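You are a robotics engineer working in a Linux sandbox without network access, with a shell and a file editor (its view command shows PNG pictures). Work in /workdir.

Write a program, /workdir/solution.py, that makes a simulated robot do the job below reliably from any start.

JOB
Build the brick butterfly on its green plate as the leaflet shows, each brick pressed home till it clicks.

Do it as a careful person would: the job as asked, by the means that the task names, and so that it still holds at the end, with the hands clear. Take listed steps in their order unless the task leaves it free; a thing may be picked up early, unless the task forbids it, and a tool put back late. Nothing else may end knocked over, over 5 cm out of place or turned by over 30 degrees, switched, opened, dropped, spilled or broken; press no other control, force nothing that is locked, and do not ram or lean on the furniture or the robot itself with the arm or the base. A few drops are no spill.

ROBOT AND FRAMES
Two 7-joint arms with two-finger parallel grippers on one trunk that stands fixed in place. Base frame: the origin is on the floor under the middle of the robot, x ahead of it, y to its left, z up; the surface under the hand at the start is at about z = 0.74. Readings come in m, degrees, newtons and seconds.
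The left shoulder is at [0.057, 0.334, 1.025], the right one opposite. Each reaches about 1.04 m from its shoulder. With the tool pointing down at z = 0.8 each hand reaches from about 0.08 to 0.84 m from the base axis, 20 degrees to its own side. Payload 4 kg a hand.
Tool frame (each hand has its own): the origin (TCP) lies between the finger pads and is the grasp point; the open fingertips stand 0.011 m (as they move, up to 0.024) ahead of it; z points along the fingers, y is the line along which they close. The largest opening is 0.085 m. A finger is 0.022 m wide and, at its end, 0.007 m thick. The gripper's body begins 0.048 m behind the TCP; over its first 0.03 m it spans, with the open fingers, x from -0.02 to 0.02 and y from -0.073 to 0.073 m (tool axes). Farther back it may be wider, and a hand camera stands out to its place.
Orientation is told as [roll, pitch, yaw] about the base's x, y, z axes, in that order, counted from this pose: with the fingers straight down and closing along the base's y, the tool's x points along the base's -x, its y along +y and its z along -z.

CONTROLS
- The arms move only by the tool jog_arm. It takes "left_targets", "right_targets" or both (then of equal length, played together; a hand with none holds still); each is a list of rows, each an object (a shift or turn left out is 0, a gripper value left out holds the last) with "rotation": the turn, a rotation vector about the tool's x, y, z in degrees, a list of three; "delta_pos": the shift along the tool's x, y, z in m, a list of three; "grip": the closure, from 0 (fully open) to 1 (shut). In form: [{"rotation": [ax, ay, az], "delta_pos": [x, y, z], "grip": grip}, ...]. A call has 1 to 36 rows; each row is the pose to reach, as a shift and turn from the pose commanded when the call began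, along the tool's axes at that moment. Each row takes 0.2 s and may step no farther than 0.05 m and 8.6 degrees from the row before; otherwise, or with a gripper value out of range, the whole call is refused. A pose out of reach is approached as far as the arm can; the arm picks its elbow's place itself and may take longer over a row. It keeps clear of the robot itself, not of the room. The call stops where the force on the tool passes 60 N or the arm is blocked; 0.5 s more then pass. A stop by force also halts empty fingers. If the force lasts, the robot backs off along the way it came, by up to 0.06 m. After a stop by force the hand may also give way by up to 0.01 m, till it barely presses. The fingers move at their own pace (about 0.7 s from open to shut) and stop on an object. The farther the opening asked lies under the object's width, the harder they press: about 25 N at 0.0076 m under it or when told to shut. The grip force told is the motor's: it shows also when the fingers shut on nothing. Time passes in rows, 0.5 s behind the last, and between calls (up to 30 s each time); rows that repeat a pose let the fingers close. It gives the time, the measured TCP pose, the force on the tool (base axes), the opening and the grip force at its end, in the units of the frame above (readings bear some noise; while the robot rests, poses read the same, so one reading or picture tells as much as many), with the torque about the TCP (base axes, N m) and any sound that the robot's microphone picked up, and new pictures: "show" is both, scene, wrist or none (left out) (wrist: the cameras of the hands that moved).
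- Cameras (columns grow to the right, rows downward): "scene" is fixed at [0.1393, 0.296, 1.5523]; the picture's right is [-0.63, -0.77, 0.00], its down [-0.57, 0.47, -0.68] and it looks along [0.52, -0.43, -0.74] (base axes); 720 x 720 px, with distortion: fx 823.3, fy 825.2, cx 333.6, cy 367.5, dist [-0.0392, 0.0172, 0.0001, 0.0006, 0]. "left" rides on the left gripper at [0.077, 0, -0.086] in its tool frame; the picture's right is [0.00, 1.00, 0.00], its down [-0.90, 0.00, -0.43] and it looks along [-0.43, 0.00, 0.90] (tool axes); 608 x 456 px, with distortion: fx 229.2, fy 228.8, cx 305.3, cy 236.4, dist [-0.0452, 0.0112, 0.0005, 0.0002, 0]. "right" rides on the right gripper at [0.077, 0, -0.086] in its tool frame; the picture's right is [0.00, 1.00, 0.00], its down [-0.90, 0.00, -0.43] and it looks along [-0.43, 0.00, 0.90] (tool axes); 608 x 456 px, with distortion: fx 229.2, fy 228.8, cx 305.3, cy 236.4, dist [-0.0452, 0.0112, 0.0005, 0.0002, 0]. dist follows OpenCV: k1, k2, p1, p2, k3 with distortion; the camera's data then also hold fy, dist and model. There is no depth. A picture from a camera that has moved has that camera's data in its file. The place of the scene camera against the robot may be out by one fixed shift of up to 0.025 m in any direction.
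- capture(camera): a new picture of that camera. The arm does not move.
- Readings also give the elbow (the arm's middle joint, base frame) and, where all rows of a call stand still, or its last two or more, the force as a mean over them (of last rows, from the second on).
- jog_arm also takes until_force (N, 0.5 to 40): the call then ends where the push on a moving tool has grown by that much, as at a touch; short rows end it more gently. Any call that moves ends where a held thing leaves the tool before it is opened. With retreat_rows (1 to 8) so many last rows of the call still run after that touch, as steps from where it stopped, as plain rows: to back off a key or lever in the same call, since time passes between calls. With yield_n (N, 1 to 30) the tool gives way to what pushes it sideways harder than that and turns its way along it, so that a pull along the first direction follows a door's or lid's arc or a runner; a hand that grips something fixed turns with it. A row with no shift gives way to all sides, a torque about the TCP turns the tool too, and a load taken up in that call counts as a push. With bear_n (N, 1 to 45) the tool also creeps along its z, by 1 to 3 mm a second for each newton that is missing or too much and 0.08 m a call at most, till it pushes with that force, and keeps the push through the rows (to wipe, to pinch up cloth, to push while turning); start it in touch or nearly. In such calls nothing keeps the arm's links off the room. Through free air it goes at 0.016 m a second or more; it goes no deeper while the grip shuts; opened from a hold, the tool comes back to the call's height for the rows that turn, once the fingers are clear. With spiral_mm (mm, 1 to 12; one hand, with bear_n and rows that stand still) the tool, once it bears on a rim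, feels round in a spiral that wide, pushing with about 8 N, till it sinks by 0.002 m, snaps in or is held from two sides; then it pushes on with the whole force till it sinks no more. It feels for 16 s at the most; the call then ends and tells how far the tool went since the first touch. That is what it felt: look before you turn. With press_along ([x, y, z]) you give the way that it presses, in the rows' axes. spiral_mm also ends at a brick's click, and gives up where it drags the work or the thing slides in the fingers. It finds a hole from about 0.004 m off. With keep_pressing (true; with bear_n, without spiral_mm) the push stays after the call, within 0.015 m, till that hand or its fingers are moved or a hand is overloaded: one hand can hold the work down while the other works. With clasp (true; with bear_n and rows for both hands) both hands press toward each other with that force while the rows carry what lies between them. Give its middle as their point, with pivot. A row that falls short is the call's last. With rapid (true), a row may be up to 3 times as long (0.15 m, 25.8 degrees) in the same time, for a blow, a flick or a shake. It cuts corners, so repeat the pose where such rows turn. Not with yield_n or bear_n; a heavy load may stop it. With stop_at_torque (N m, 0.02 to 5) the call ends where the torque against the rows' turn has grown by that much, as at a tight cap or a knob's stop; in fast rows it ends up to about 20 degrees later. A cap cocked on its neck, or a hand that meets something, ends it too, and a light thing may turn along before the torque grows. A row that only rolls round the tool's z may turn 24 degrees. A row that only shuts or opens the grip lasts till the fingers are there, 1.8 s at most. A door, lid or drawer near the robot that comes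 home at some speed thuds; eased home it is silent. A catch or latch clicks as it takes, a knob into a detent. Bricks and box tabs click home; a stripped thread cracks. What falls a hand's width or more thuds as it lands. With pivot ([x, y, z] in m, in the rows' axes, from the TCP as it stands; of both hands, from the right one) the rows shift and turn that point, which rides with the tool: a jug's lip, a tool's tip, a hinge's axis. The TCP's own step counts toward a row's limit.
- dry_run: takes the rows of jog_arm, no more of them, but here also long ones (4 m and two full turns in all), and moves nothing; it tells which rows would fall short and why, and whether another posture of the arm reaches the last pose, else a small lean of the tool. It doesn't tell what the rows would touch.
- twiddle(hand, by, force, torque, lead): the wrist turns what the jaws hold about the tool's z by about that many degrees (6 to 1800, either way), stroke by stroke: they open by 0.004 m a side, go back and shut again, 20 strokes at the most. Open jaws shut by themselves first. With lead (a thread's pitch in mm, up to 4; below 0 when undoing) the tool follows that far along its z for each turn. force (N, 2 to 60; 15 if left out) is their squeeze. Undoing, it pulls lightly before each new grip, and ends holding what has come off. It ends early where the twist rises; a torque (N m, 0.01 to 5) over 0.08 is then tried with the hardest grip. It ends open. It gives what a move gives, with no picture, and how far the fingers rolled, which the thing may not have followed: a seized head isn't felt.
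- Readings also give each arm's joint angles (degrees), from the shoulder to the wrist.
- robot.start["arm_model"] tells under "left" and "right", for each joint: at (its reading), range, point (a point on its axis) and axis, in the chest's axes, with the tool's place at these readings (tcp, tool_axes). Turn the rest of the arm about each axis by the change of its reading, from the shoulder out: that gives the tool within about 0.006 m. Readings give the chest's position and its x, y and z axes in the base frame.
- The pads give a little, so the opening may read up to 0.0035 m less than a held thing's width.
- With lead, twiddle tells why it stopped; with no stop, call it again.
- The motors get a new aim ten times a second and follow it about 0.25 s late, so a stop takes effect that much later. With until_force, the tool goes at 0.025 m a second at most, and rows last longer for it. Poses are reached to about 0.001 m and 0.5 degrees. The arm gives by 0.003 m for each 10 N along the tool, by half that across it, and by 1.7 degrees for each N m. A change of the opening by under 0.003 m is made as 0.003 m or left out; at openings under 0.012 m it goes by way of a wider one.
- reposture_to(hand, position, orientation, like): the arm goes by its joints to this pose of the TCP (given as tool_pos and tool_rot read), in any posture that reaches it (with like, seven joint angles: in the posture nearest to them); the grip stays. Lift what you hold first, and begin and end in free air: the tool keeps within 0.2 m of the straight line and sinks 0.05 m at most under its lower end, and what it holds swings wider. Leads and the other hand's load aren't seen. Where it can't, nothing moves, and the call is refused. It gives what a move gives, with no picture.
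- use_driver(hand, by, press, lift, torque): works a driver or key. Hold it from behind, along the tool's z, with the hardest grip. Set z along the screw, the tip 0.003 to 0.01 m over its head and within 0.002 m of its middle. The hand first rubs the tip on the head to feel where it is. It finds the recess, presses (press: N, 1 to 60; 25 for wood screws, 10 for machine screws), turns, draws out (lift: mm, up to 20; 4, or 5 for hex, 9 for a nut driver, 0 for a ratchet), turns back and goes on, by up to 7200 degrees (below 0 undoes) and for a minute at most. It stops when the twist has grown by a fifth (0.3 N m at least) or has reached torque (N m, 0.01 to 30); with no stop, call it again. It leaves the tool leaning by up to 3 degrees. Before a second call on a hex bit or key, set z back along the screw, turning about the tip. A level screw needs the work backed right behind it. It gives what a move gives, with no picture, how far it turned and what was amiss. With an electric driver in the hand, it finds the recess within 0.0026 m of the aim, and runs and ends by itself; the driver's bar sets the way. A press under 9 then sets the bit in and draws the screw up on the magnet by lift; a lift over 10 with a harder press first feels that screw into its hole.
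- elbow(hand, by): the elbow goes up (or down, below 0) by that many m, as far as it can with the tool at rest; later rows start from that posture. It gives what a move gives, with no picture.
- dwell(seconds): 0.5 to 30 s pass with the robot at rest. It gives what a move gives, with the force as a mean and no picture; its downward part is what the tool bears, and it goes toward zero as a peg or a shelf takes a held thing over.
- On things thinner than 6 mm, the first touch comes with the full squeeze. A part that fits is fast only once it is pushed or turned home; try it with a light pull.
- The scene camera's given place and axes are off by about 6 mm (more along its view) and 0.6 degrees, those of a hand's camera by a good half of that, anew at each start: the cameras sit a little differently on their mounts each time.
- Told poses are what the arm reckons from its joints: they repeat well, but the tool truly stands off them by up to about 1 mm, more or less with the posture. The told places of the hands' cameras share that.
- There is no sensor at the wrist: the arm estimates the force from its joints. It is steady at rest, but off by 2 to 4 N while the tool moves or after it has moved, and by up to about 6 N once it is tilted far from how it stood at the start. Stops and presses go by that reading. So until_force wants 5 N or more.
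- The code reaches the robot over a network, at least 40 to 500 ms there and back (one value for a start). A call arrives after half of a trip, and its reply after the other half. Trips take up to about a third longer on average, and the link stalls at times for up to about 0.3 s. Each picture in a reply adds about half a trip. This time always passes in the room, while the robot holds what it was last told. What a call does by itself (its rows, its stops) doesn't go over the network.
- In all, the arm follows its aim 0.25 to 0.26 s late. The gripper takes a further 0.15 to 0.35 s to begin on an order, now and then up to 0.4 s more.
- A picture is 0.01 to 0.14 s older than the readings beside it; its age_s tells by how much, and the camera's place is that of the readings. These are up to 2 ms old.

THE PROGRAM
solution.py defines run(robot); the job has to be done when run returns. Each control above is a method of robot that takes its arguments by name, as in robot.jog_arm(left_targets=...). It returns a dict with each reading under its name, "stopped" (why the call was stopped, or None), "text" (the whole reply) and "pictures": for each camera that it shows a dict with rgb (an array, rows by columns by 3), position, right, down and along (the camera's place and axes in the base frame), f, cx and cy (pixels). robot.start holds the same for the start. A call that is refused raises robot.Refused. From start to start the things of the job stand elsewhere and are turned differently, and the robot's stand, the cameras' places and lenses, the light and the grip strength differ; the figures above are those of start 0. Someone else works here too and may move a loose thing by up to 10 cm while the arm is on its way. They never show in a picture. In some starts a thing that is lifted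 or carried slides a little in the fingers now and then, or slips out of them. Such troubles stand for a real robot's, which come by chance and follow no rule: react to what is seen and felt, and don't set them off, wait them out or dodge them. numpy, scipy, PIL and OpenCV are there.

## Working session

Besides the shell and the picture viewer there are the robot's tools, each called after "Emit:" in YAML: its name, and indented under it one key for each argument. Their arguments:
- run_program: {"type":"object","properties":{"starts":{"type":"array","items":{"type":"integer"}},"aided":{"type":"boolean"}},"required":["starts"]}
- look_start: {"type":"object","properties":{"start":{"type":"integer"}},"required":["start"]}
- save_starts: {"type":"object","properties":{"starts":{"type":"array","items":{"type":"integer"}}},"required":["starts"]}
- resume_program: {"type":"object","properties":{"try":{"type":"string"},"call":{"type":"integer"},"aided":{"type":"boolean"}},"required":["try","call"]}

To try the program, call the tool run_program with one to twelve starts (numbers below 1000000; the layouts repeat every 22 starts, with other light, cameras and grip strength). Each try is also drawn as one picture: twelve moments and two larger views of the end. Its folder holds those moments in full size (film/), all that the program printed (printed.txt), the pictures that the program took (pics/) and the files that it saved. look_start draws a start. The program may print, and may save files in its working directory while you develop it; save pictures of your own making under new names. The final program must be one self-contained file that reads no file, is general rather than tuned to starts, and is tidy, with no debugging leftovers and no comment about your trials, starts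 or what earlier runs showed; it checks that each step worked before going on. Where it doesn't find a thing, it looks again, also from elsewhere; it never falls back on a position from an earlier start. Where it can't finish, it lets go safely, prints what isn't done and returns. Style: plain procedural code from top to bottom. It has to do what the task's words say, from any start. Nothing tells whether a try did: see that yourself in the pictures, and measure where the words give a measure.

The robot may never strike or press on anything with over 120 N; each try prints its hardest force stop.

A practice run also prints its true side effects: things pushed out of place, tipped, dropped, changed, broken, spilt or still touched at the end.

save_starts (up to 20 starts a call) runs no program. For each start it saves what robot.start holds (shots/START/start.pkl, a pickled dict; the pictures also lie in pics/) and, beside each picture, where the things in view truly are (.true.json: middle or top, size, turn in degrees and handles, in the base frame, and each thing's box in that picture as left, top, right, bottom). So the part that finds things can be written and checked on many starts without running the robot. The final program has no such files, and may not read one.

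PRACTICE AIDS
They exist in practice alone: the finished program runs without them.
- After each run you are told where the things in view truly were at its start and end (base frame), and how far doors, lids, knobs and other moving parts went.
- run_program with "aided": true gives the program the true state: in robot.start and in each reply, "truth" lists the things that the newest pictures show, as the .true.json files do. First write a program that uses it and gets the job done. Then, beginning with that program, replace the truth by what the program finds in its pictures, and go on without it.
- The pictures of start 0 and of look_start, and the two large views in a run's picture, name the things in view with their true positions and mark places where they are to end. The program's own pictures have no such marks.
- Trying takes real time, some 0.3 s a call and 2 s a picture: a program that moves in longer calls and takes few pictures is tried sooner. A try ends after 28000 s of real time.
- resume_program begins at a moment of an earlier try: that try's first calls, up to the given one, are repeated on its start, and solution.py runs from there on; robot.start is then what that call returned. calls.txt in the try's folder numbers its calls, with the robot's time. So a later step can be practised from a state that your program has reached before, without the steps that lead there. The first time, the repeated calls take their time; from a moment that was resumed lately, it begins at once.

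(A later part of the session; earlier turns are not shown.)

View /workdir/v/a.png

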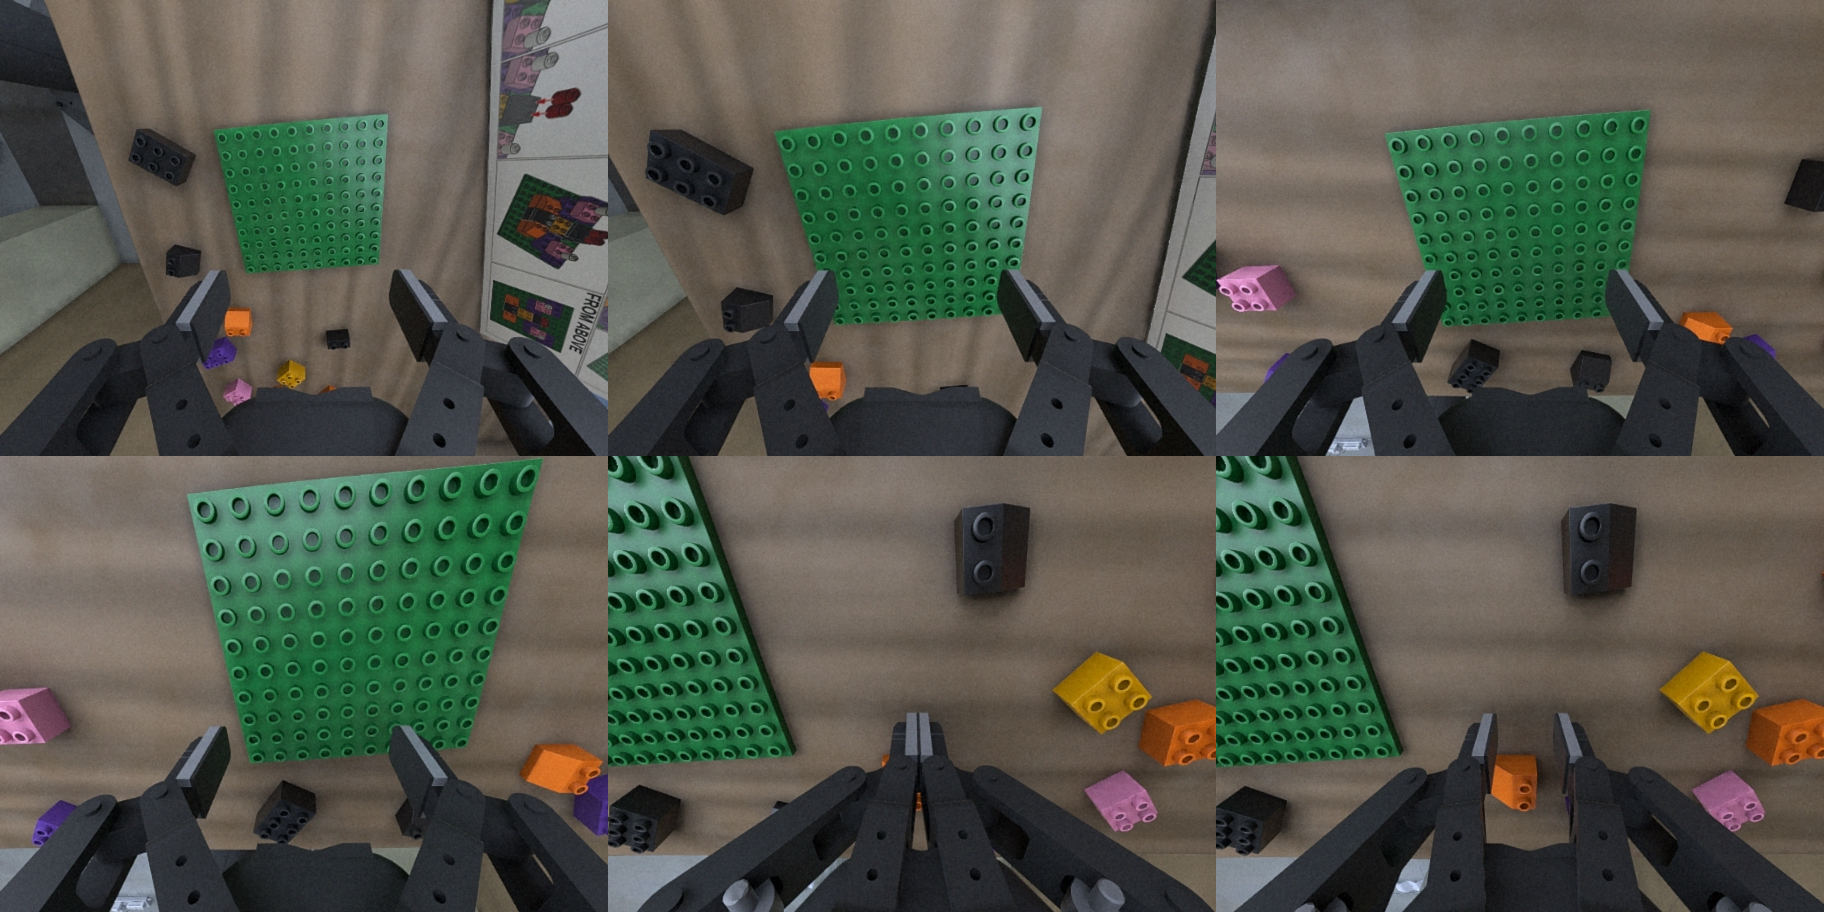

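View /workdir/v/b.png

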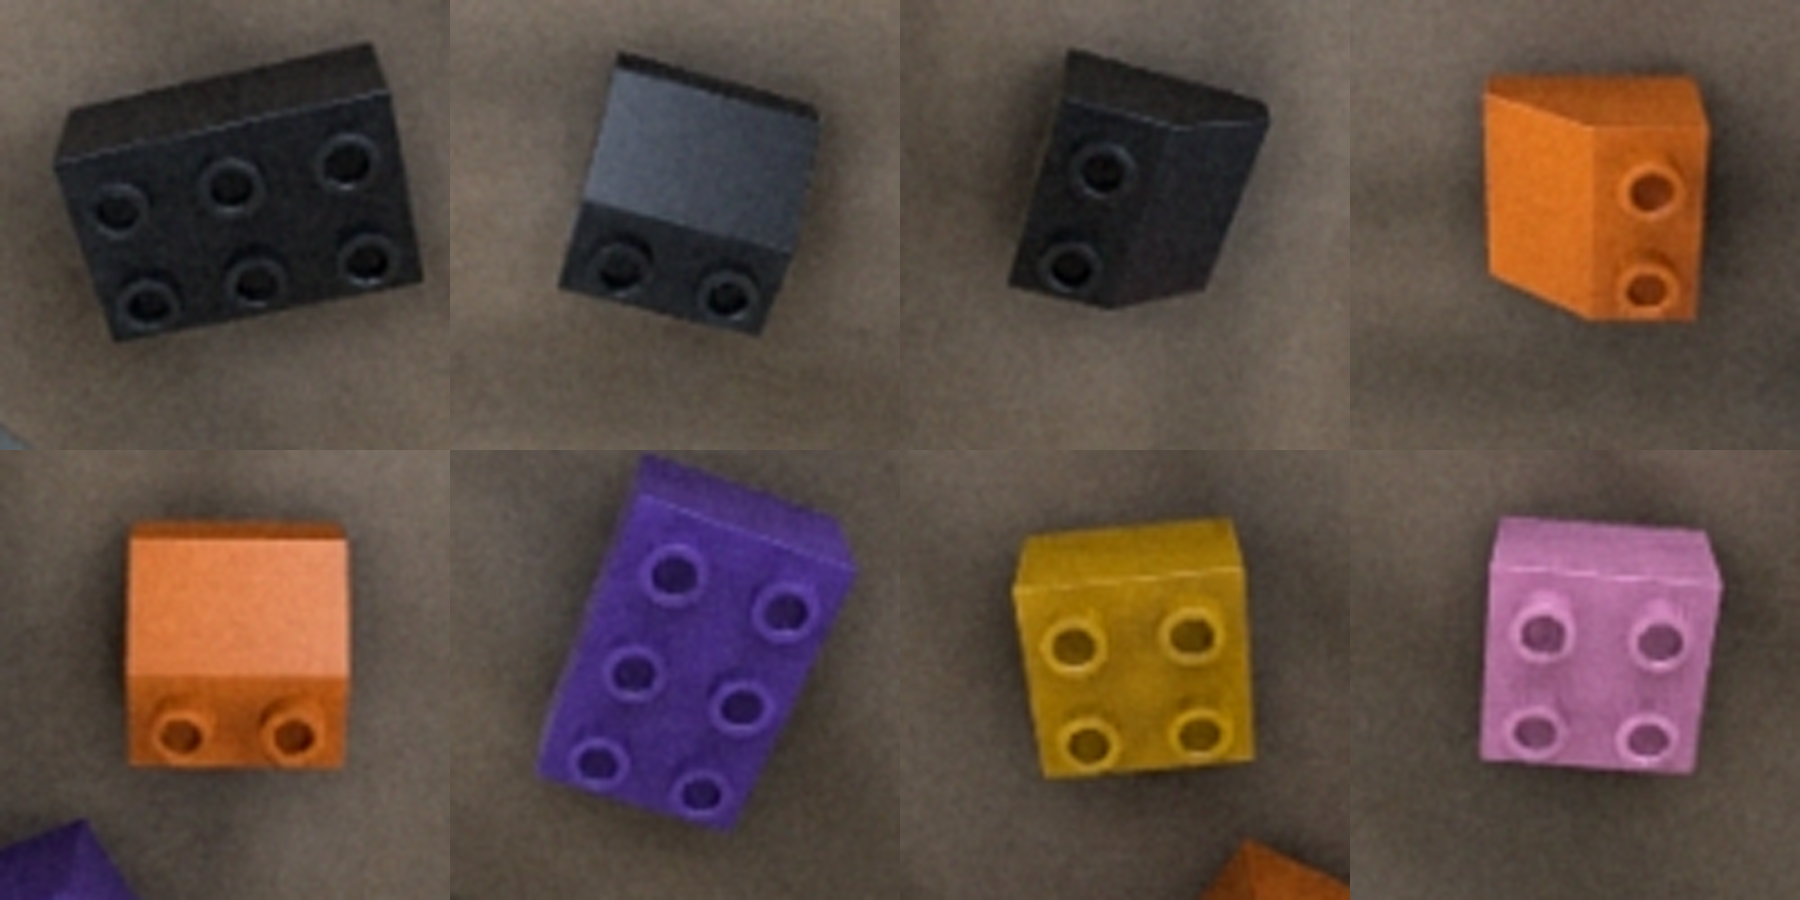

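View /workdir/v/c.png

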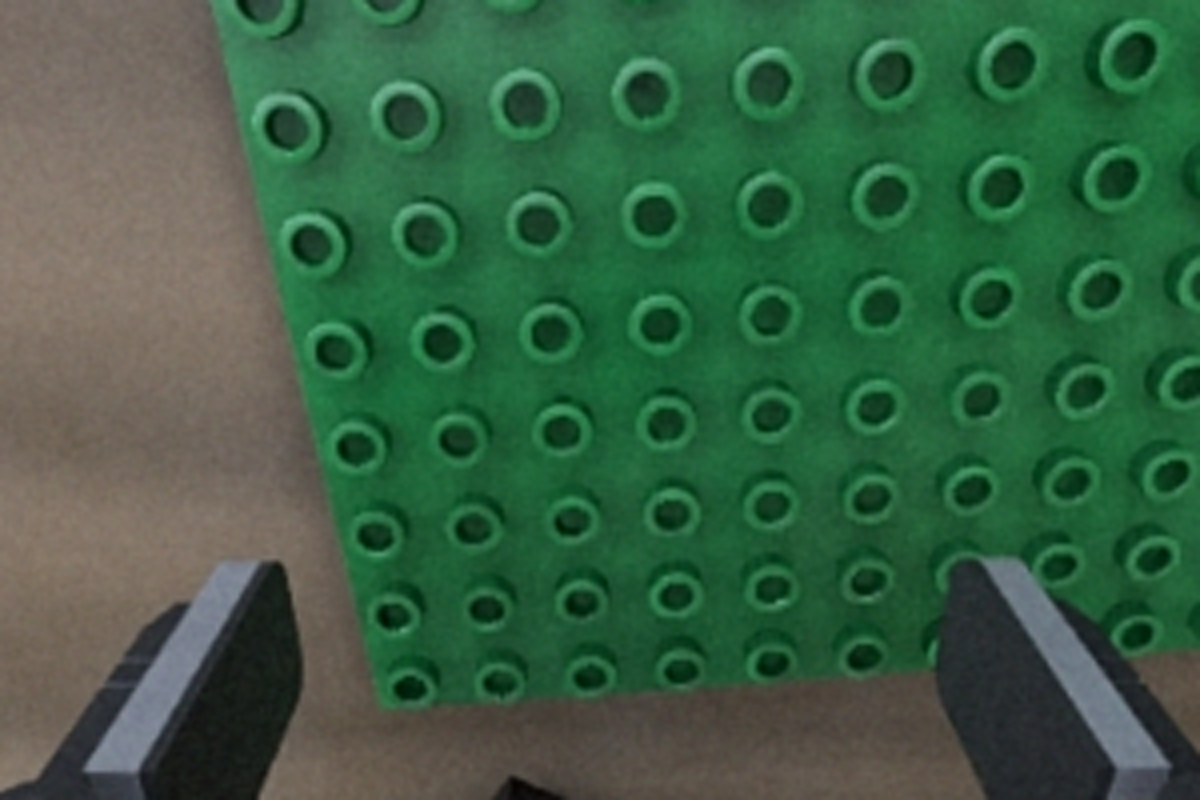

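```bash
cd /workdir/dev; cat > vis0.py <<'E'
import numpy as np, cv2
from scipy.spatial.transform import Rotation as Rot
PITCH=0.016; GAP=0.0002; BODY=0.0192; STUD_H=0.004; STUD_R=0.0047; HOLE_R=0.0031; PLATE_H=0.0064; LIP=0.004
def frame(p=(0,0,0),R=np.eye(3)):
    T=np.eye(4);T[:3,:3]=R;T[:3,3]=p;return T
def flat(x,y,z,yaw): return frame((x,y,z),Rot.from_euler('z',yaw,degrees=True).as_matrix())
def nudge(v): return frame(v[:3],Rot.from_rotvec(v[3:]).as_matrix())
def apply(T,P): return P@T[:3,:3].T+T[:3,3]
def view_of(p,fix=np.eye(4)):
    R=Rot.from_matrix(np.array([p['right'],p['down'],p['along']],float).T).as_matrix()
    img=cv2.GaussianBlur(p['rgb'].astype(np.float32),(0,0),0.6)
    return dict(T=frame(p['position'],R)@fix,f=np.array([p['f'],p['fy']]),c=np.array([p['cx'],p['cy']]),dist=np.array(p['dist']),img=img,rgb=p['rgb'])
def project(v,P):
    c=(P-v['T'][:3,3])@v['T'][:3,:3]
    z=np.maximum(c[...,2],1e-3);x=c[...,0]/z;y=c[...,1]/z
    k1,k2,p1,p2,k3=v['dist'];r2=np.minimum(x*x+y*y,6)
    g=1+r2*(k1+r2*(k2+r2*k3))
    return np.stack([x*g+2*p1*x*y+p2*(r2+2*x*x),y*g+p1*(r2+2*y*y)+2*p2*x*y],-1)*v['f']+v['c']
def sample(img,uv):
    m=uv.reshape(-1,2).astype(np.float32);n=len(m);pad=-n%256
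    m=np.vstack([m,np.zeros((pad,2),np.float32)]).reshape(-1,256,2)
    o=cv2.remap(img,m,None,cv2.INTER_CUBIC,borderMode=cv2.BORDER_REPLICATE)
    return o.reshape(n+pad,-1)[:n].reshape(uv.shape[:-1]+(-1,))
K=4
def prism(profile,half):
    n=len(profile);V=[];E=[]
    N=[]
    for i in range(n):
        a,b=np.array(profile[i]),np.array(profile[(i+1)%n]);d=(b-a)/np.linalg.norm(b-a);N.append(np.array([d[1],0,-d[0]]))
    for i in range(n):
        (ax,az),(bx,bz)=profile[i],profile[(i+1)%n]
        E.append(((ax,-half,az),(ax,half,az),N[i-1],N[i]))
        for s in(-1,1): E.append(((ax,s*half,az),(bx,s*half,bz),N[i],np.array([0,s,0.])))
    return E
def model(kind):
    nx,ny,h={'2x3':(3,2,BODY),'2x2':(2,2,BODY),'slope':(2,2,BODY),'plate':(10,10,PLATE_H)}[kind]
    a,b=nx*PITCH/2-GAP,ny*PITCH/2-GAP
    prof=[(-a,0),(a,0),(a,h),(-a,h)] if kind!='slope' else [(-a,0),(a,0),(a,LIP),(0,h),(-a,h)]
    P=[];D=[];N1=[];N2=[];T=[]
    for p,q,n1,n2 in prism(prof,b):
        p,q=np.array(p),np.array(q);L=np.linalg.norm(q-p);m=max(1,round(L/0.006))
        t=(0.0008+(np.arange(m*K)+.5)/(m*K)*(L-0.0016))/L
        o=(n1+n2)/np.linalg.norm(n1+n2)
        for g in (p+t[:,None]*(q-p)).reshape(m,K,3): P.append(g);D.append([(q-p)/L]*K);N1.append(n1);N2.append(n2);T.append(0)
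    for i in range(1 if kind=='slope' else nx):
        for j in range(ny):
            c=np.array([(i-(nx-1)/2)*PITCH,(j-(ny-1)/2)*PITCH,h+STUD_H])
            an=((np.arange(6*K)+.5)/(6*K)*2*np.pi).reshape(6,K)
            for g in an:
                u=np.c_[np.cos(g),np.sin(g),0*g];t=np.c_[-np.sin(g),np.cos(g),0*g]
                for r,s,ty in((HOLE_R,1,1),(STUD_R,-1,2)):
                    P.append(c+r*u);D.append(s*t);N1.append([0,0,1]);N2.append([0,0,1]);T.append(ty)
    return dict(P=np.array(P),D=np.array(D),N1=np.array(N1,float),N2=np.array(N2,float),T=np.array(T))
def visible(v,m,T):
    eye=apply(np.linalg.inv(T),v['T'][:3,3]);d=eye-m['P'].mean(1);d/=np.linalg.norm(d,axis=1)[:,None]
    a=(d*m['N1']).sum(1);b=(d*m['N2']).sum(1)
    ok=np.where(m['T']>0,a>0.2,(a*b<0))
    uv=project(v,apply(T,m['P'].mean(1)));h,w=v['img'].shape[:2]
    ok&=(uv>4).all(1)&(uv[:,0]<w-5)&(uv[:,1]<h-5)
    if 'mask' in v: ok&=sample(v['mask'],uv)[:,0]<0.5
    return {k:x[ok] for k,x in m.items()}
def measure(v,m,T,reach):
    uv=project(v,apply(T,m['P']));t=project(v,apply(T,m['P']+1e-4*m['D']))-uv
    n=np.stack([-t[...,1],t[...,0]],-1)/np.linalg.norm(t,axis=-1,keepdims=True)
    s=np.arange(-reach-1,reach+1.01,0.5)
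    prof=sample(v['img'],uv[:,:,None]+n[:,:,None]*s[:,None]).mean(1)
    d=prof[:,2:]-prof[:,:-2];s=s[1:-1]
    r=np.where(m['T'][:,None]>0,d.sum(-1)/3**.5,np.linalg.norm(d,axis=-1))
    pk=(r[:,1:-1]>=r[:,:-2])&(r[:,1:-1]>r[:,2:])
    k=np.argmax(np.where(pk,r[:,1:-1]*np.exp(-.5*(s[1:-1]/reach)**2),-1),1)+1;i=np.arange(len(k))
    a,b,c=r[i,k-1],r[i,k],r[i,k+1]
    off=s[k]+0.25*(a-c)/np.minimum(a-2*b+c,-1e-6)
    st=np.where(pk[i,k-1],np.maximum(b,0),0)
    return uv,n,np.where(st>0,off,0),st
def fit(v,m,T,sig,reaches=(3,2,1.5,1.5,1.5)):
    T0=T.copy();x=np.zeros(6);sig=np.array(sig,float)
    for reach in reaches:
        T=T0@nudge(x);mv=visible(v,m,T);uv,n,off,st=measure(v,mv,T,reach)
        J=np.stack([((project(v,apply(T0@nudge(x+e),mv['P']))-uv)*n).sum(-1).mean(1)/1e-5 for e in np.eye(6)*1e-5],1)
        w0=st**2/(st**2+np.median(st)**2+1)
        dx=np.zeros(6)
        for it in range(6):
            w=w0/(1+((off-J@dx)/(reach/3))**2)**2/0.4**2
            A=J.T@(J*w[:,None])+np.diag(sig**-2)
            dx=np.linalg.solve(A,J.T@(w*off)-x/sig**2)
        x=x+dx
    return T0@nudge(x),dict(m=mv,res=off-J@dx,st=st,w=w,cov=np.linalg.inv(A),uv=uv,n=n)
def draw(v,infos,box,z=5):
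    x0,y0,x1,y1=box;im=cv2.resize(v['rgb'][y0:y1,x0:x1,::-1],None,fx=z,fy=z,interpolation=cv2.INTER_CUBIC)
    for I in infos:
        for g,r,s in zip(I['uv'],I['res'],I['st']):
            for p in g: cv2.circle(im,tuple(np.round(((p-[x0,y0]+.5)*z-.5)*16).astype(int)),16,(0,255,255) if s>0 and abs(r)<.6 else (0,0,255),-1,cv2.LINE_AA,4)
    return im
E
cat > t1.py <<'E'
import pickle,vis0
from vis0 import *
np.set_printoptions(precision=2,suppress=True,linewidth=170)
L=pickle.load(open('../runs/006_start3/log.pkl','rb'))
V=[view_of(r['pictures']['right']) for t,h,r in L if r.get('pictures')]
def coarse(v,m,T):
    mv=visible(v,m,T);best=(-1e9,)
    for dx in np.arange(-.006,.0061,.001):
      for dy in np.arange(-.006,.0061,.001):
        T1=T@flat(dx,dy,0,0);uv=project(v,apply(T1,mv['P']));t=project(v,apply(T1,mv['P']+1e-4*mv['D']))-uv
        n=np.stack([-t[...,1],t[...,0]],-1)/np.linalg.norm(t,axis=-1,keepdims=True)
        d=(sample(v['img'],uv+n)-sample(v['img'],uv-n)).mean(1)
        s=np.where(mv['T']>0,d.sum(-1)/3**.5,np.linalg.norm(d,axis=-1)).sum()
        if s>best[0]: best=(s,T1)
    return best[1]
def show(T): return np.r_[T[:3,3]*1000,Rot.from_matrix(T[:3,:3]).as_euler('xyz',degrees=True)]
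if __name__=='__main__':
  m=model('plate');ims=[]
  for v in V[:8]:
    T=coarse(v,m,flat(0.703,-0.27,0.74,-86))
    T,I=fit(v,m,T,[.01]*3+[.03]*3,(2,2,1.5,1.5,1.5,1.5))
    print(show(T),[ (round(np.average(I['res'][I['m']['T']==k],weights=I['w'][I['m']['T']==k]),2),round(np.median(abs(I['res'][I['m']['T']==k])),2),round(np.median(I['st'][I['m']['T']==k]))) for k in range(3)])
  cv2.imwrite('../v/a.png',draw(v,[I],(170,100,400,320)))
  for v,(k,x,y,yaw) in zip(V[8:16],[('2x3',.565,-.22,148),('slope',.558,-.338,-17),('slope',.558,-.338,-17),('slope',.61,-.432,89),('slope',.61,-.432,89),('2x3',.568,-.496,-155),('2x2',.678,-.545,51),('2x2',.586,-.594,-50)]):
    m=model(k);T=coarse(v,m,flat(x,y,0.74,yaw))
    T,I=fit(v,m,T,[.01]*3+[.001,.001,.1])
    print(k,show(T)-[x*1000,y*1000,740,0,0,yaw],[ (round(np.average(I['res'][I['m']['T']==k],weights=I['w'][I['m']['T']==k]),2),round(np.median(abs(I['res'][I['m']['T']==k])),2),round(np.median(I['st'][I['m']['T']==k]))) for k in range(3)])
    ims.append(draw(v,[I],(260,205,355,295)))
  cv2.imwrite('../v/b.png',np.vstack([np.hstack(ims[:4]),np.hstack(ims[4:])]))
E
time python3 t1.py | sed 's/np.float64//g'
```

```text
[ 701.32 -266.23  739.97   -0.08    0.18  -85.32] [((-0.01), (0.11), 19), ((-0.23), (0.36), 42), ((0.05), (0.13), 20)]
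[ 704.75 -266.58  739.91   -0.09    0.34  -85.37] [((-0.02), (0.11), 20), ((-0.27), (0.41), 39), ((0.0), (0.13), 19)]
[ 704.61 -266.22  740.23   -0.02    0.17  -85.36] [((-0.04), (0.17), 20), ((-0.23), (0.34), 46), ((0.08), (0.17), 23)]
[ 705.57 -271.56  739.9     0.07    0.09  -85.37] [((0.11), (0.23), 18), ((-0.22), (0.33), 45), ((0.11), (0.18), 22)]
[ 705.74 -271.27  739.91    0.29   -0.    -85.34] [((0.04), (0.15), 19), ((-0.29), (0.4), 40), ((-0.0), (0.12), 20)]
[ 701.58 -272.34  739.9     0.24   -0.19  -85.37] [((-0.06), (0.13), 21), ((-0.23), (0.33), 43), ((0.02), (0.16), 20)]
[ 700.95 -272.31  739.86    0.12    0.02  -85.37] [((-0.01), (0.19), 24), ((-0.22), (0.32), 55), ((0.08), (0.19), 25)]
[ 705.76 -271.35  739.92    0.02    0.08  -85.34] [((-0.02), (0.18), 19), ((-0.19), (0.32), 48), ((0.14), (0.26), 25)]
2x3 [ 3.49  0.88 -0.53  0.01 -0.    0.54] [((0.01), (0.1), 34), ((-0.21), (0.35), 25), ((0.04), (0.23), 14)]
slope [ 2.11 -1.51 -1.39 -0.   -0.    0.59] [((0.02), (0.15), 27), ((-0.23), (0.39), 25), ((0.09), (0.28), 10)]
slope [ 2.61  2.95 -0.45 -0.   -0.    0.34] [((0.04), (0.22), 37), ((-0.06), (0.56), 24), ((-0.07), (0.66), 13)]
slope [ 3.46 -1.17  1.09  0.   -0.    0.57] [((-0.03), (0.23), 44), ((-0.29), (0.42), 49), ((0.08), (0.25), 21)]
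slope [ 1.99  3.84  0.56 -0.   -0.    0.44] [((-0.01), (0.12), 31), ((-0.27), (0.3), 44), ((0.07), (0.21), 19)]
2x3 [ 3.39  0.93 -0.33 -0.   -0.   -0.15] [((0.03), (0.12), 20), ((-0.27), (0.32), 40), ((0.08), (0.17), 20)]
2x2 [ 3.1   0.78 -0.01  0.   -0.   -0.16] [((0.01), (0.08), 43), ((-0.19), (0.26), 50), ((0.04), (0.17), 26)]
2x2 [4.2  0.89 0.05 0.   0.   0.27] [((0.02), (0.09), 67), ((-0.19), (0.22), 64), ((0.01), (0.25), 23)]
real	0m5.404s
user	0m5.175s
sys	0m0.214s
```

View /workdir/v/b.png

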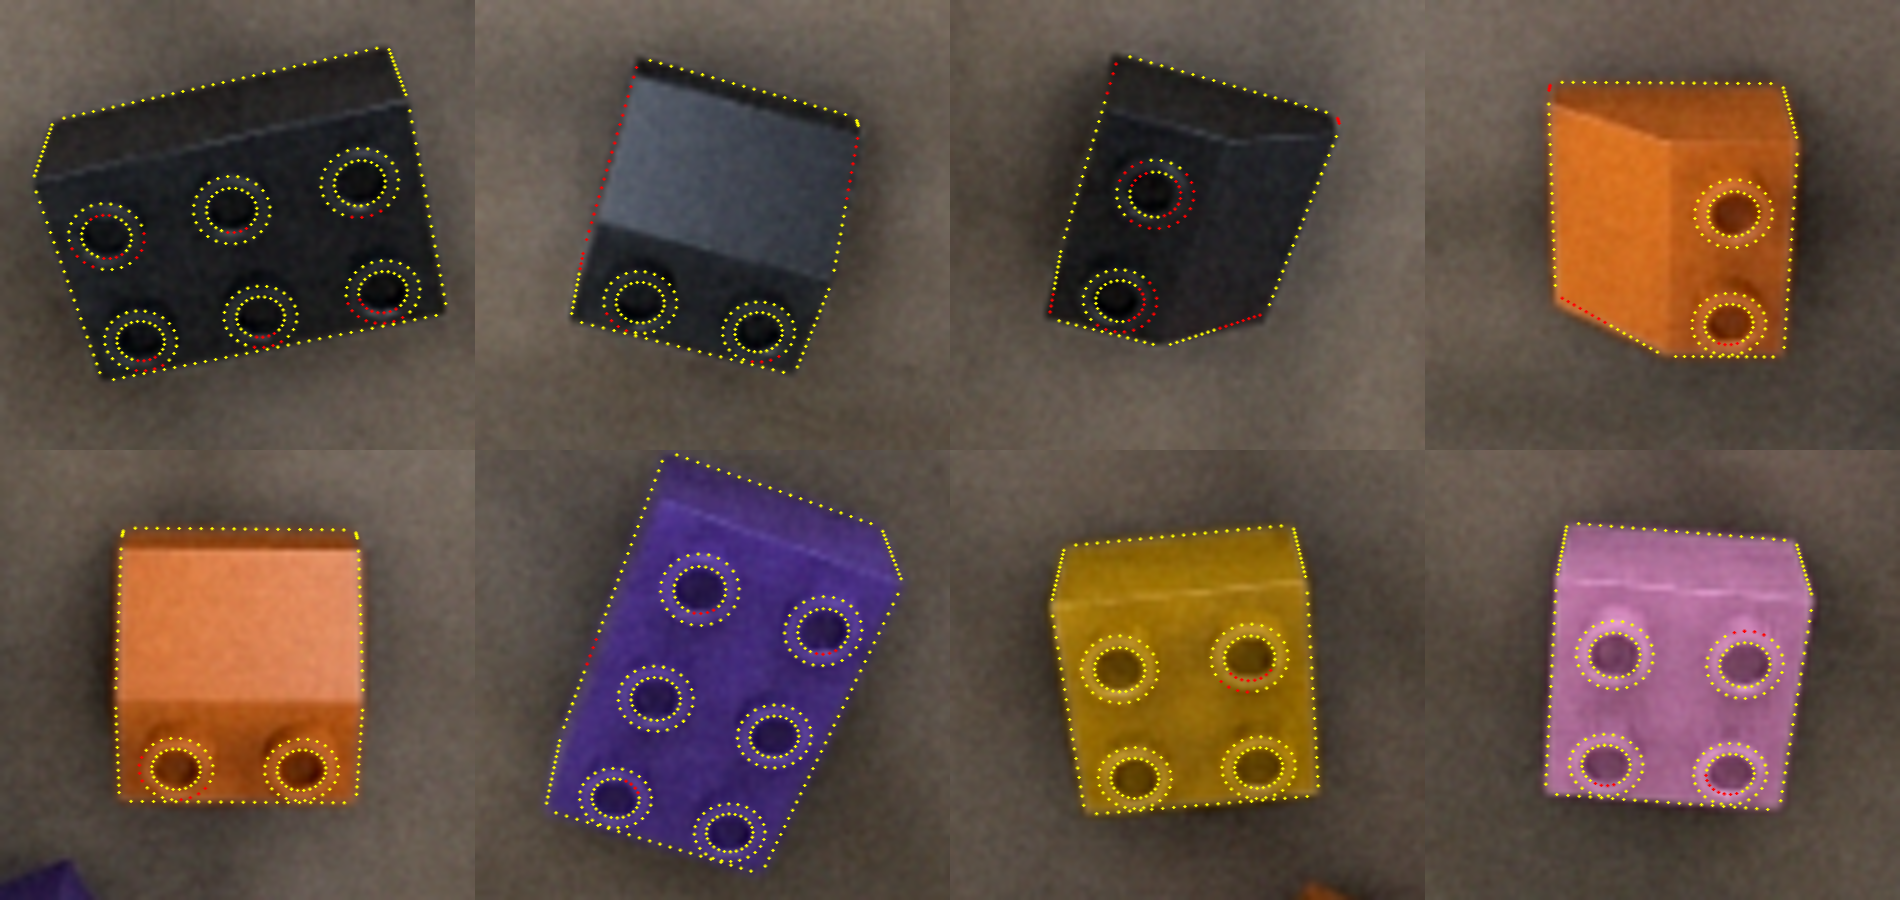

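```bash
cd /workdir/dev; cat > t2.py <<'E'
from t1 import *
from scipy.optimize import least_squares
items=[(v,'plate',flat(0.703,-0.27,0.74,-86)) for v in (V[2],V[3],V[6],V[7])]+[(v,k,flat(x,y,.74,yaw)) for v,(k,x,y,yaw) in zip(V[8:16],[('2x3',.565,-.22,148),('slope',.558,-.338,-17),('slope',.558,-.338,-17),('slope',.61,-.432,89),('slope',.61,-.432,89),('2x3',.568,-.496,-155),('2x2',.678,-.545,51),('2x2',.586,-.594,-50)])]
def sg(k): return [.01]*3+([.03]*3 if k=='plate' else [.003,.003,.1])
Ts=[fit(v,model(k),coarse(v,model(k),T),sg(k))[0] for v,k,T in items]
def cost(sel):
    c=0
    for i,((v,k,_),T) in enumerate(zip(items,Ts)):
        if k not in sel: continue
        T,I=fit(v,model(k),T,sg(k),(1.5,1.5,1.5));r=I['res'][I['st']>0]
        c+=np.mean(np.log1p((r/0.3)**2))
    return c
br=('2x3','2x2','slope')
for name,vals,sel in [('HOLE_R',[2.7,2.8,2.9,3,3.1],br),('STUD_R',[4.6,4.7,4.8,4.9],br),('STUD_H',[3.2,3.4,3.6,3.8,4,4.2,4.4,4.6],br),('GAP',[0,.1,.2,.3],br),('LIP',[3,4,5,5.5,6,6.5,7],('slope',)),('BODY',[18.8,19,19.2,19.4,19.6],br),('STUD_H',[3.4,3.6,3.8,4,4.2,4.4,4.6],('plate',)),('PLATE_H',[5.6,6,6.4,6.8,7.2],('plate',))]:
    cs=[];old=getattr(vis0,name)
    for x in vals: setattr(vis0,name,x/1000);cs.append(cost(sel))
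    setattr(vis0,name,vals[np.argmin(cs)]/1000 if sel!=('plate',) else old);print(name,vals,np.array(cs))
# hand-eye
Ps=[]
for v in V[:8]:
    m=model('plate');T,I=fit(v,m,coarse(v,m,flat(0.703,-0.27,0.74,-86)),sg('plate'),(2,2,1.5,1.5,1.5,1.5));Ps.append(np.linalg.inv(v['T'])@T)
def res(x):
    P=flat(x[6],x[7],0.74,x[8]);o=[]
    for v,C in zip(V,Ps):
        D=np.linalg.inv(P)@v['T']@nudge(x[:6])@C
        o.append(np.r_[D[:3,3]*1000,Rot.from_matrix(D[:3,:3]).as_rotvec()*200])
    return np.ravel(o)
r=least_squares(res,[0]*6+[.703,-.27,-86],x_scale=[.001]*8+[1]);print(r.x[:3]*1000,np.degrees(r.x[3:6]),r.x[6:]*[1000,1000,1]);print(r.fun.reshape(-1,6))
E
time python3 t2.py
```

```text
HOLE_R [2.7, 2.8, 2.9, 3, 3.1] [4.81 4.15 3.99 4.47 5.24]
STUD_R [4.6, 4.7, 4.8, 4.9] [3.69 3.99 4.62 5.4 ]
STUD_H [3.2, 3.4, 3.6, 3.8, 4, 4.2, 4.4, 4.6] [3.69 3.43 3.37 3.38 3.69 4.16 4.74 5.39]
GAP [0, 0.1, 0.2, 0.3] [4.07 3.61 3.37 3.32]
LIP [3, 4, 5, 5.5, 6, 6.5, 7] [2.54 2.34 1.96 1.76 1.64 1.56 1.58]
BODY [18.8, 19, 19.2, 19.4, 19.6] [2.6  2.54 2.54 2.66 2.79]
STUD_H [3.4, 3.6, 3.8, 4, 4.2, 4.4, 4.6] [1.86 1.77 1.7  1.66 1.65 1.72 1.77]
PLATE_H [5.6, 6, 6.4, 6.8, 7.2] [1.78 1.78 1.77 1.77 1.78]
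[-1.91  1.97  1.71] [-0.12 -0.03  0.24] [ 702.9  -269.33  -85.59]
[[-0.05  0.1   0.03  0.05  0.63  0.04]
 [ 0.15  0.01  0.07 -0.14  0.79 -0.11]
 [-0.39 -0.2   0.25 -0.1  -0.07 -0.09]
 [ 0.2  -0.1  -0.1  -0.57 -0.02 -0.02]
 [ 0.05 -0.1  -0.06  0.26 -0.01  0.08]
 [-0.06  0.36  0.09  0.36 -0.59  0.1 ]
 [ 0.01 -0.12 -0.13 -0.12  0.45 -0.02]
 [ 0.08  0.05 -0.17 -0.67 -0.    0.  ]]
real	0m9.754s
user	0m9.728s
sys	0m0.163s
```

```bash
cd /workdir/dev; sed -i 's/^PITCH=.*/PITCH=0.016; GAP=0.00025; BODY=0.0192; STUD_H=0.0038; STUD_R=0.0046; HOLE_R=0.0029; PLATE_H=0.0064; LIP=0.0064/' vis0.py
cat > ex.py <<'E'
import pickle
from scipy.optimize import least_squares
np.set_printoptions(precision=2,suppress=True,linewidth=170)
R0=np.diag([-1.,1,-1]);S={};LOG=[];OUT=open('out.txt','w')
def say(*a): print(*a,file=OUT,flush=True)
def tool(h='right'): r=S['r'];return frame(r[h+'_tool_pos'],Rot.from_euler('xyz',r[h+'_tool_rot'],degrees=True).as_matrix()@R0)
def dn(x,y,z,yaw): return flat(x,y,z,yaw)@frame(R=R0)
def show(T): return np.r_[T[:3,3]*1000,Rot.from_matrix(T[:3,:3]).as_euler('xyz',degrees=True)]
def brief(r,h='right'):
    o='left' if h=='right' else 'right'
    return ' | '.join(l.replace(h+'_','').replace('tool_','').replace('ft_','') for l in r['text'].split('\n') if not l.startswith(('chest',o,h+'_elbow',h+'_joint',h+' joints allow','truth'))).replace('the force on the tool changed by as much as was asked; the commanded pose now lies on the row\'s line, as far along as the tool got','touch')
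def jog(rows,h='right',tag='',**kw):
    r=S['robot'].jog_arm(**{h+'_targets':rows},**kw);S['r']=r;LOG.append((tag,h,dict(r)))
    if tag: say(len(LOG),tag,brief(r,h))
    return r
def go(T,h='right',grip=None,step=0.04,hold=1,**kw):
    D=np.linalg.inv(tool(h))@T;rv=Rot.from_matrix(D[:3,:3]).as_rotvec(degrees=True);d=D[:3,3]
    n=max(1,int(np.ceil(max(np.linalg.norm(d)/step,np.linalg.norm(rv)/8))))
    rows=[{'rotation':list(rv*k/n),'delta_pos':list(d*k/n)} for k in list(range(1,n+1))+[n]*hold]
    if grip is not None:
        for r in rows: r['grip']=grip
    return jog(rows,h,**kw)
def up(d,h='right'): return frame((0,0,d))@tool(h)
def coarse(v,m,T):
    mv=visible(v,m,T);best=(-1e9,)
    for dx in np.arange(-.006,.0061,.001):
      for dy in np.arange(-.006,.0061,.001):
        T1=T@flat(dx,dy,0,0);uv=project(v,apply(T1,mv['P']));t=project(v,apply(T1,mv['P']+1e-4*mv['D']))-uv
        n=np.stack([-t[...,1],t[...,0]],-1)/np.linalg.norm(t,axis=-1,keepdims=True)
        d=(sample(v['img'],uv+n)-sample(v['img'],uv-n)).mean(1)
        s=np.where(mv['T']>0,d.sum(-1)/3**.5,np.linalg.norm(d,axis=-1)).sum()
        if s>best[0]: best=(s,T1)
    return best[1]
FIX=[np.eye(4)]
def look(T,**kw): return view_of(go(T,hold=2,show='wrist',**kw)['pictures']['right'],FIX[0])
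PL=model('plate')
def plate(v,T): return fit(v,PL,coarse(v,PL,T),[.01]*3+[.03]*3,(2,2,1.5,1.5,1.5,1.5))[0]
def calibrate(P0):
    V=[look(dn(P0[0,3],P0[1,3],.82,y)) for y in(-80,-170,-260)]
    Ps=[np.linalg.inv(v['T'])@plate(v,P0) for v in V]
    def res(x):
        P=P0@flat(x[6],x[7],0,x[8]);o=[]
        for v,C in zip(V,Ps):
            D=np.linalg.inv(P)@v['T']@nudge(x[:6])@C;o.append(np.r_[D[:3,3]*1000,Rot.from_matrix(D[:3,:3]).as_rotvec()*200])
        return np.ravel(o)
    r=least_squares(res,[0]*9,x_scale=[.001]*8+[1]);FIX[0]=nudge(r.x[:6]);say('cal',r.x*1000)
    return P0@flat(r.x[6],r.x[7],0,r.x[8])
def yaw_of(T): return np.degrees(np.arctan2(T[1,0],T[0,0]))
def near(y,step,c=-160): return y+step*round((c-y)/step)
def opening(w): return 1-w/0.085
def pick(kind,x,y,yaw,depth=0.011):
    m=model(kind);B=flat(x,y,.74,yaw);g=near(yaw,180)
    go(dn(*tool()[:2,3],.84,yaw_of(tool()@frame(R=R0))))
    go(dn(x,y,.84,-160),grip=0)
    v=look(dn(x,y,.80,g));B=fit(v,m,coarse(v,m,B),[.01,.01,.0005,.001,.001,.1])[0]
    G=dn(B[0,3],B[1,3],.74+BODY-depth+.0233,near(yaw_of(B),180,g))
    go(frame((0,0,.02))@G,grip=opening(.044),hold=3);go(G);go(G,tag='at')
    jog([{'grip':1}]*2,tag='grip');H=np.linalg.inv(tool())@B
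    v=look(up(.04),tag='lift');B,I=fit(v,m,tool()@H,[.003,.003,.0005,.003,.05,.03]);H2=np.linalg.inv(tool())@B;say('in hand',show(frame(R=R0)@H),show(frame(R=R0)@H2))
    return m,H2
def hover(m,H,P,loc,dz=0.012):
    G=P@loc@np.linalg.inv(H)
    go(dn(*tool()[:2,3],.84,-160));go(frame((0,0,.05))@G)
    v=look(frame((0,0,dz))@G);P=plate(v,P);B,I=fit(v,m,tool()@H,[.003,.003,.0005,.003,.05,.03]);H=np.linalg.inv(tool())@B
    say('hover plate',show(P),'hand',show(frame(R=R0)@H))
    return H,P
def save(): pickle.dump(LOG,open('log.pkl','wb'))
E
cat vis0.py ex.py > ../solution.py; cat >> ../solution.py <<'E'
def run(robot):
    S.update(robot=robot,r=robot.start)
    P=calibrate(flat(.703,-.27,.74,-86+270))
    tests=[(('2x3',.565,-.22,148),(-.04,-.032),0),(('2x3',.568,-.496,-155),(-.04,.032),0.0007),(('2x2',.678,-.545,51),(.032,-.048),0.0014),(('2x2',.586,-.594,-50),(.032,0),0.0022),(('2x2',.649,-.61,105),(.032,0.048),0.0035)]
    for b,(px,py),off in tests:
        m,H=pick(*b)
        yb=yaw_of(dn(0,0,0,-176)@H)-yaw_of(P)
        loc=flat(px,py,PLATE_H,near(yb,180,yb)*0+180*round(yb/180))
        H,P=hover(m,H,P,loc)
        G=P@flat(off,0,0,0)@loc@np.linalg.inv(H);say('OFFSET',off,'goal',show(G@frame(R=R0)))
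        go(frame((0,0,.007))@G,tag='a');go(frame((0,0,.007))@G,tag='b')
        for f in(5,8,12):
            r=go(frame((0,0,-.008))@G,step=0.001,hold=0,until_force=f,tag='press%d'%f)
            if 'click' in r['text']: break
        else:
            jog([{}]*3,bear_n=20,spiral_mm=4,tag='spiral')
        v=look(tool(),tag='seat');P2=plate(v,P);B=fit(v,m,tool()@H,[.003,.003,.003,.03,.05,.03])[0];say('plate moved',show(np.linalg.inv(P)@P2),'brick',show(np.linalg.inv(P2@loc)@B));P=P2
        jog([{'grip':opening(.04)}]*3,tag='open');go(up(.04))
    save()
E
```

```text
(no output)
```

Emit:
run_program:
  starts: [3]

```text
start 3: the program ran to its end; ended at 269 s after 103 calls; force stops 0; side effects: none; picture: runs/007_start3/film.png
truly, at the start (base frame, m): green base plate middle [0.703, -0.27, 0.745], turned -86.0 degrees; black two-by-three brick middle [0.751, 0.077, 0.752], turned -114.0 degrees; black two-by-three brick middle [0.565, -0.22, 0.752], turned 148.0 degrees; purple two-by-three brick middle [0.682, 0.006, 0.752], turned 156.0 degrees; purple two-by-three brick middle [0.658, 0.073, 0.752], turned -103.0 degrees; orange two-by-two brick middle [0.743, -0.613, 0.752], turned 53.0 degrees; orange two-by-two brick middle [0.649, -0.61, 0.752], turned 105.0 degrees; purple two-by-three brick middle [0.568, -0.496, 0.752], turned -155.0 degrees; purple two-by-three brick middle [0.542, -0.03, 0.752], turned -126.0 degrees; orange two-by-two sloped brick middle [0.61, -0.432, 0.752], turned 89.0 degrees; orange two-by-two sloped brick middle [0.712, 0.221, 0.752], turned -134.0 degrees; pink two-by-two brick middle [0.586, -0.594, 0.752], turned -50.0 degrees; pink two-by-two brick middle [0.661, -0.05, 0.752], turned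 92.0 degrees; black two-by-two sloped brick middle [0.558, -0.338, 0.752], turned -17.0 degrees; yellow two-by-two brick middle [0.678, -0.545, 0.752], turned 51.0 degrees; black two-by-two brick middle [0.632, 0.175, 0.752], turned -162.0 degrees
truly, at the end (base frame, m): green base plate middle [0.698, -0.271, 0.745], turned -87.0 degrees; black two-by-three brick middle [0.751, 0.077, 0.752], turned -114.0 degrees; black two-by-three brick middle [0.736, -0.237, 0.76], turned -177.0 degrees; purple two-by-three brick middle [0.682, 0.006, 0.752], turned 156.0 degrees; purple two-by-three brick middle [0.658, 0.073, 0.752], turned -103.0 degrees; orange two-by-two brick middle [0.743, -0.613, 0.752], turned 53.0 degrees; orange two-by-two brick middle [0.68, -0.308, 0.762], turned -2.0 degrees; purple two-by-three brick middle [0.729, -0.305, 0.762], turned 180.0 degrees; purple two-by-three brick middle [0.542, -0.03, 0.752], turned -126.0 degrees; orange two-by-two sloped brick middle [0.61, -0.432, 0.752], turned 89.0 degrees; orange two-by-two sloped brick middle [0.712, 0.221, 0.752], turned -134.0 degrees; pink two-by-two brick middle [0.666, -0.254, 0.762], turned -6.0 degrees; pink two-by-two brick middle [0.661, -0.05, 0.752], turned 92.0 degrees; black two-by-two sloped brick middle [0.558, -0.338, 0.752], turned -17.0 degrees; yellow two-by-two brick middle [0.68, -0.204, 0.762], turned -6.0 degrees; black two-by-two brick middle [0.632, 0.175, 0.752], turned -162.0 degrees
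```

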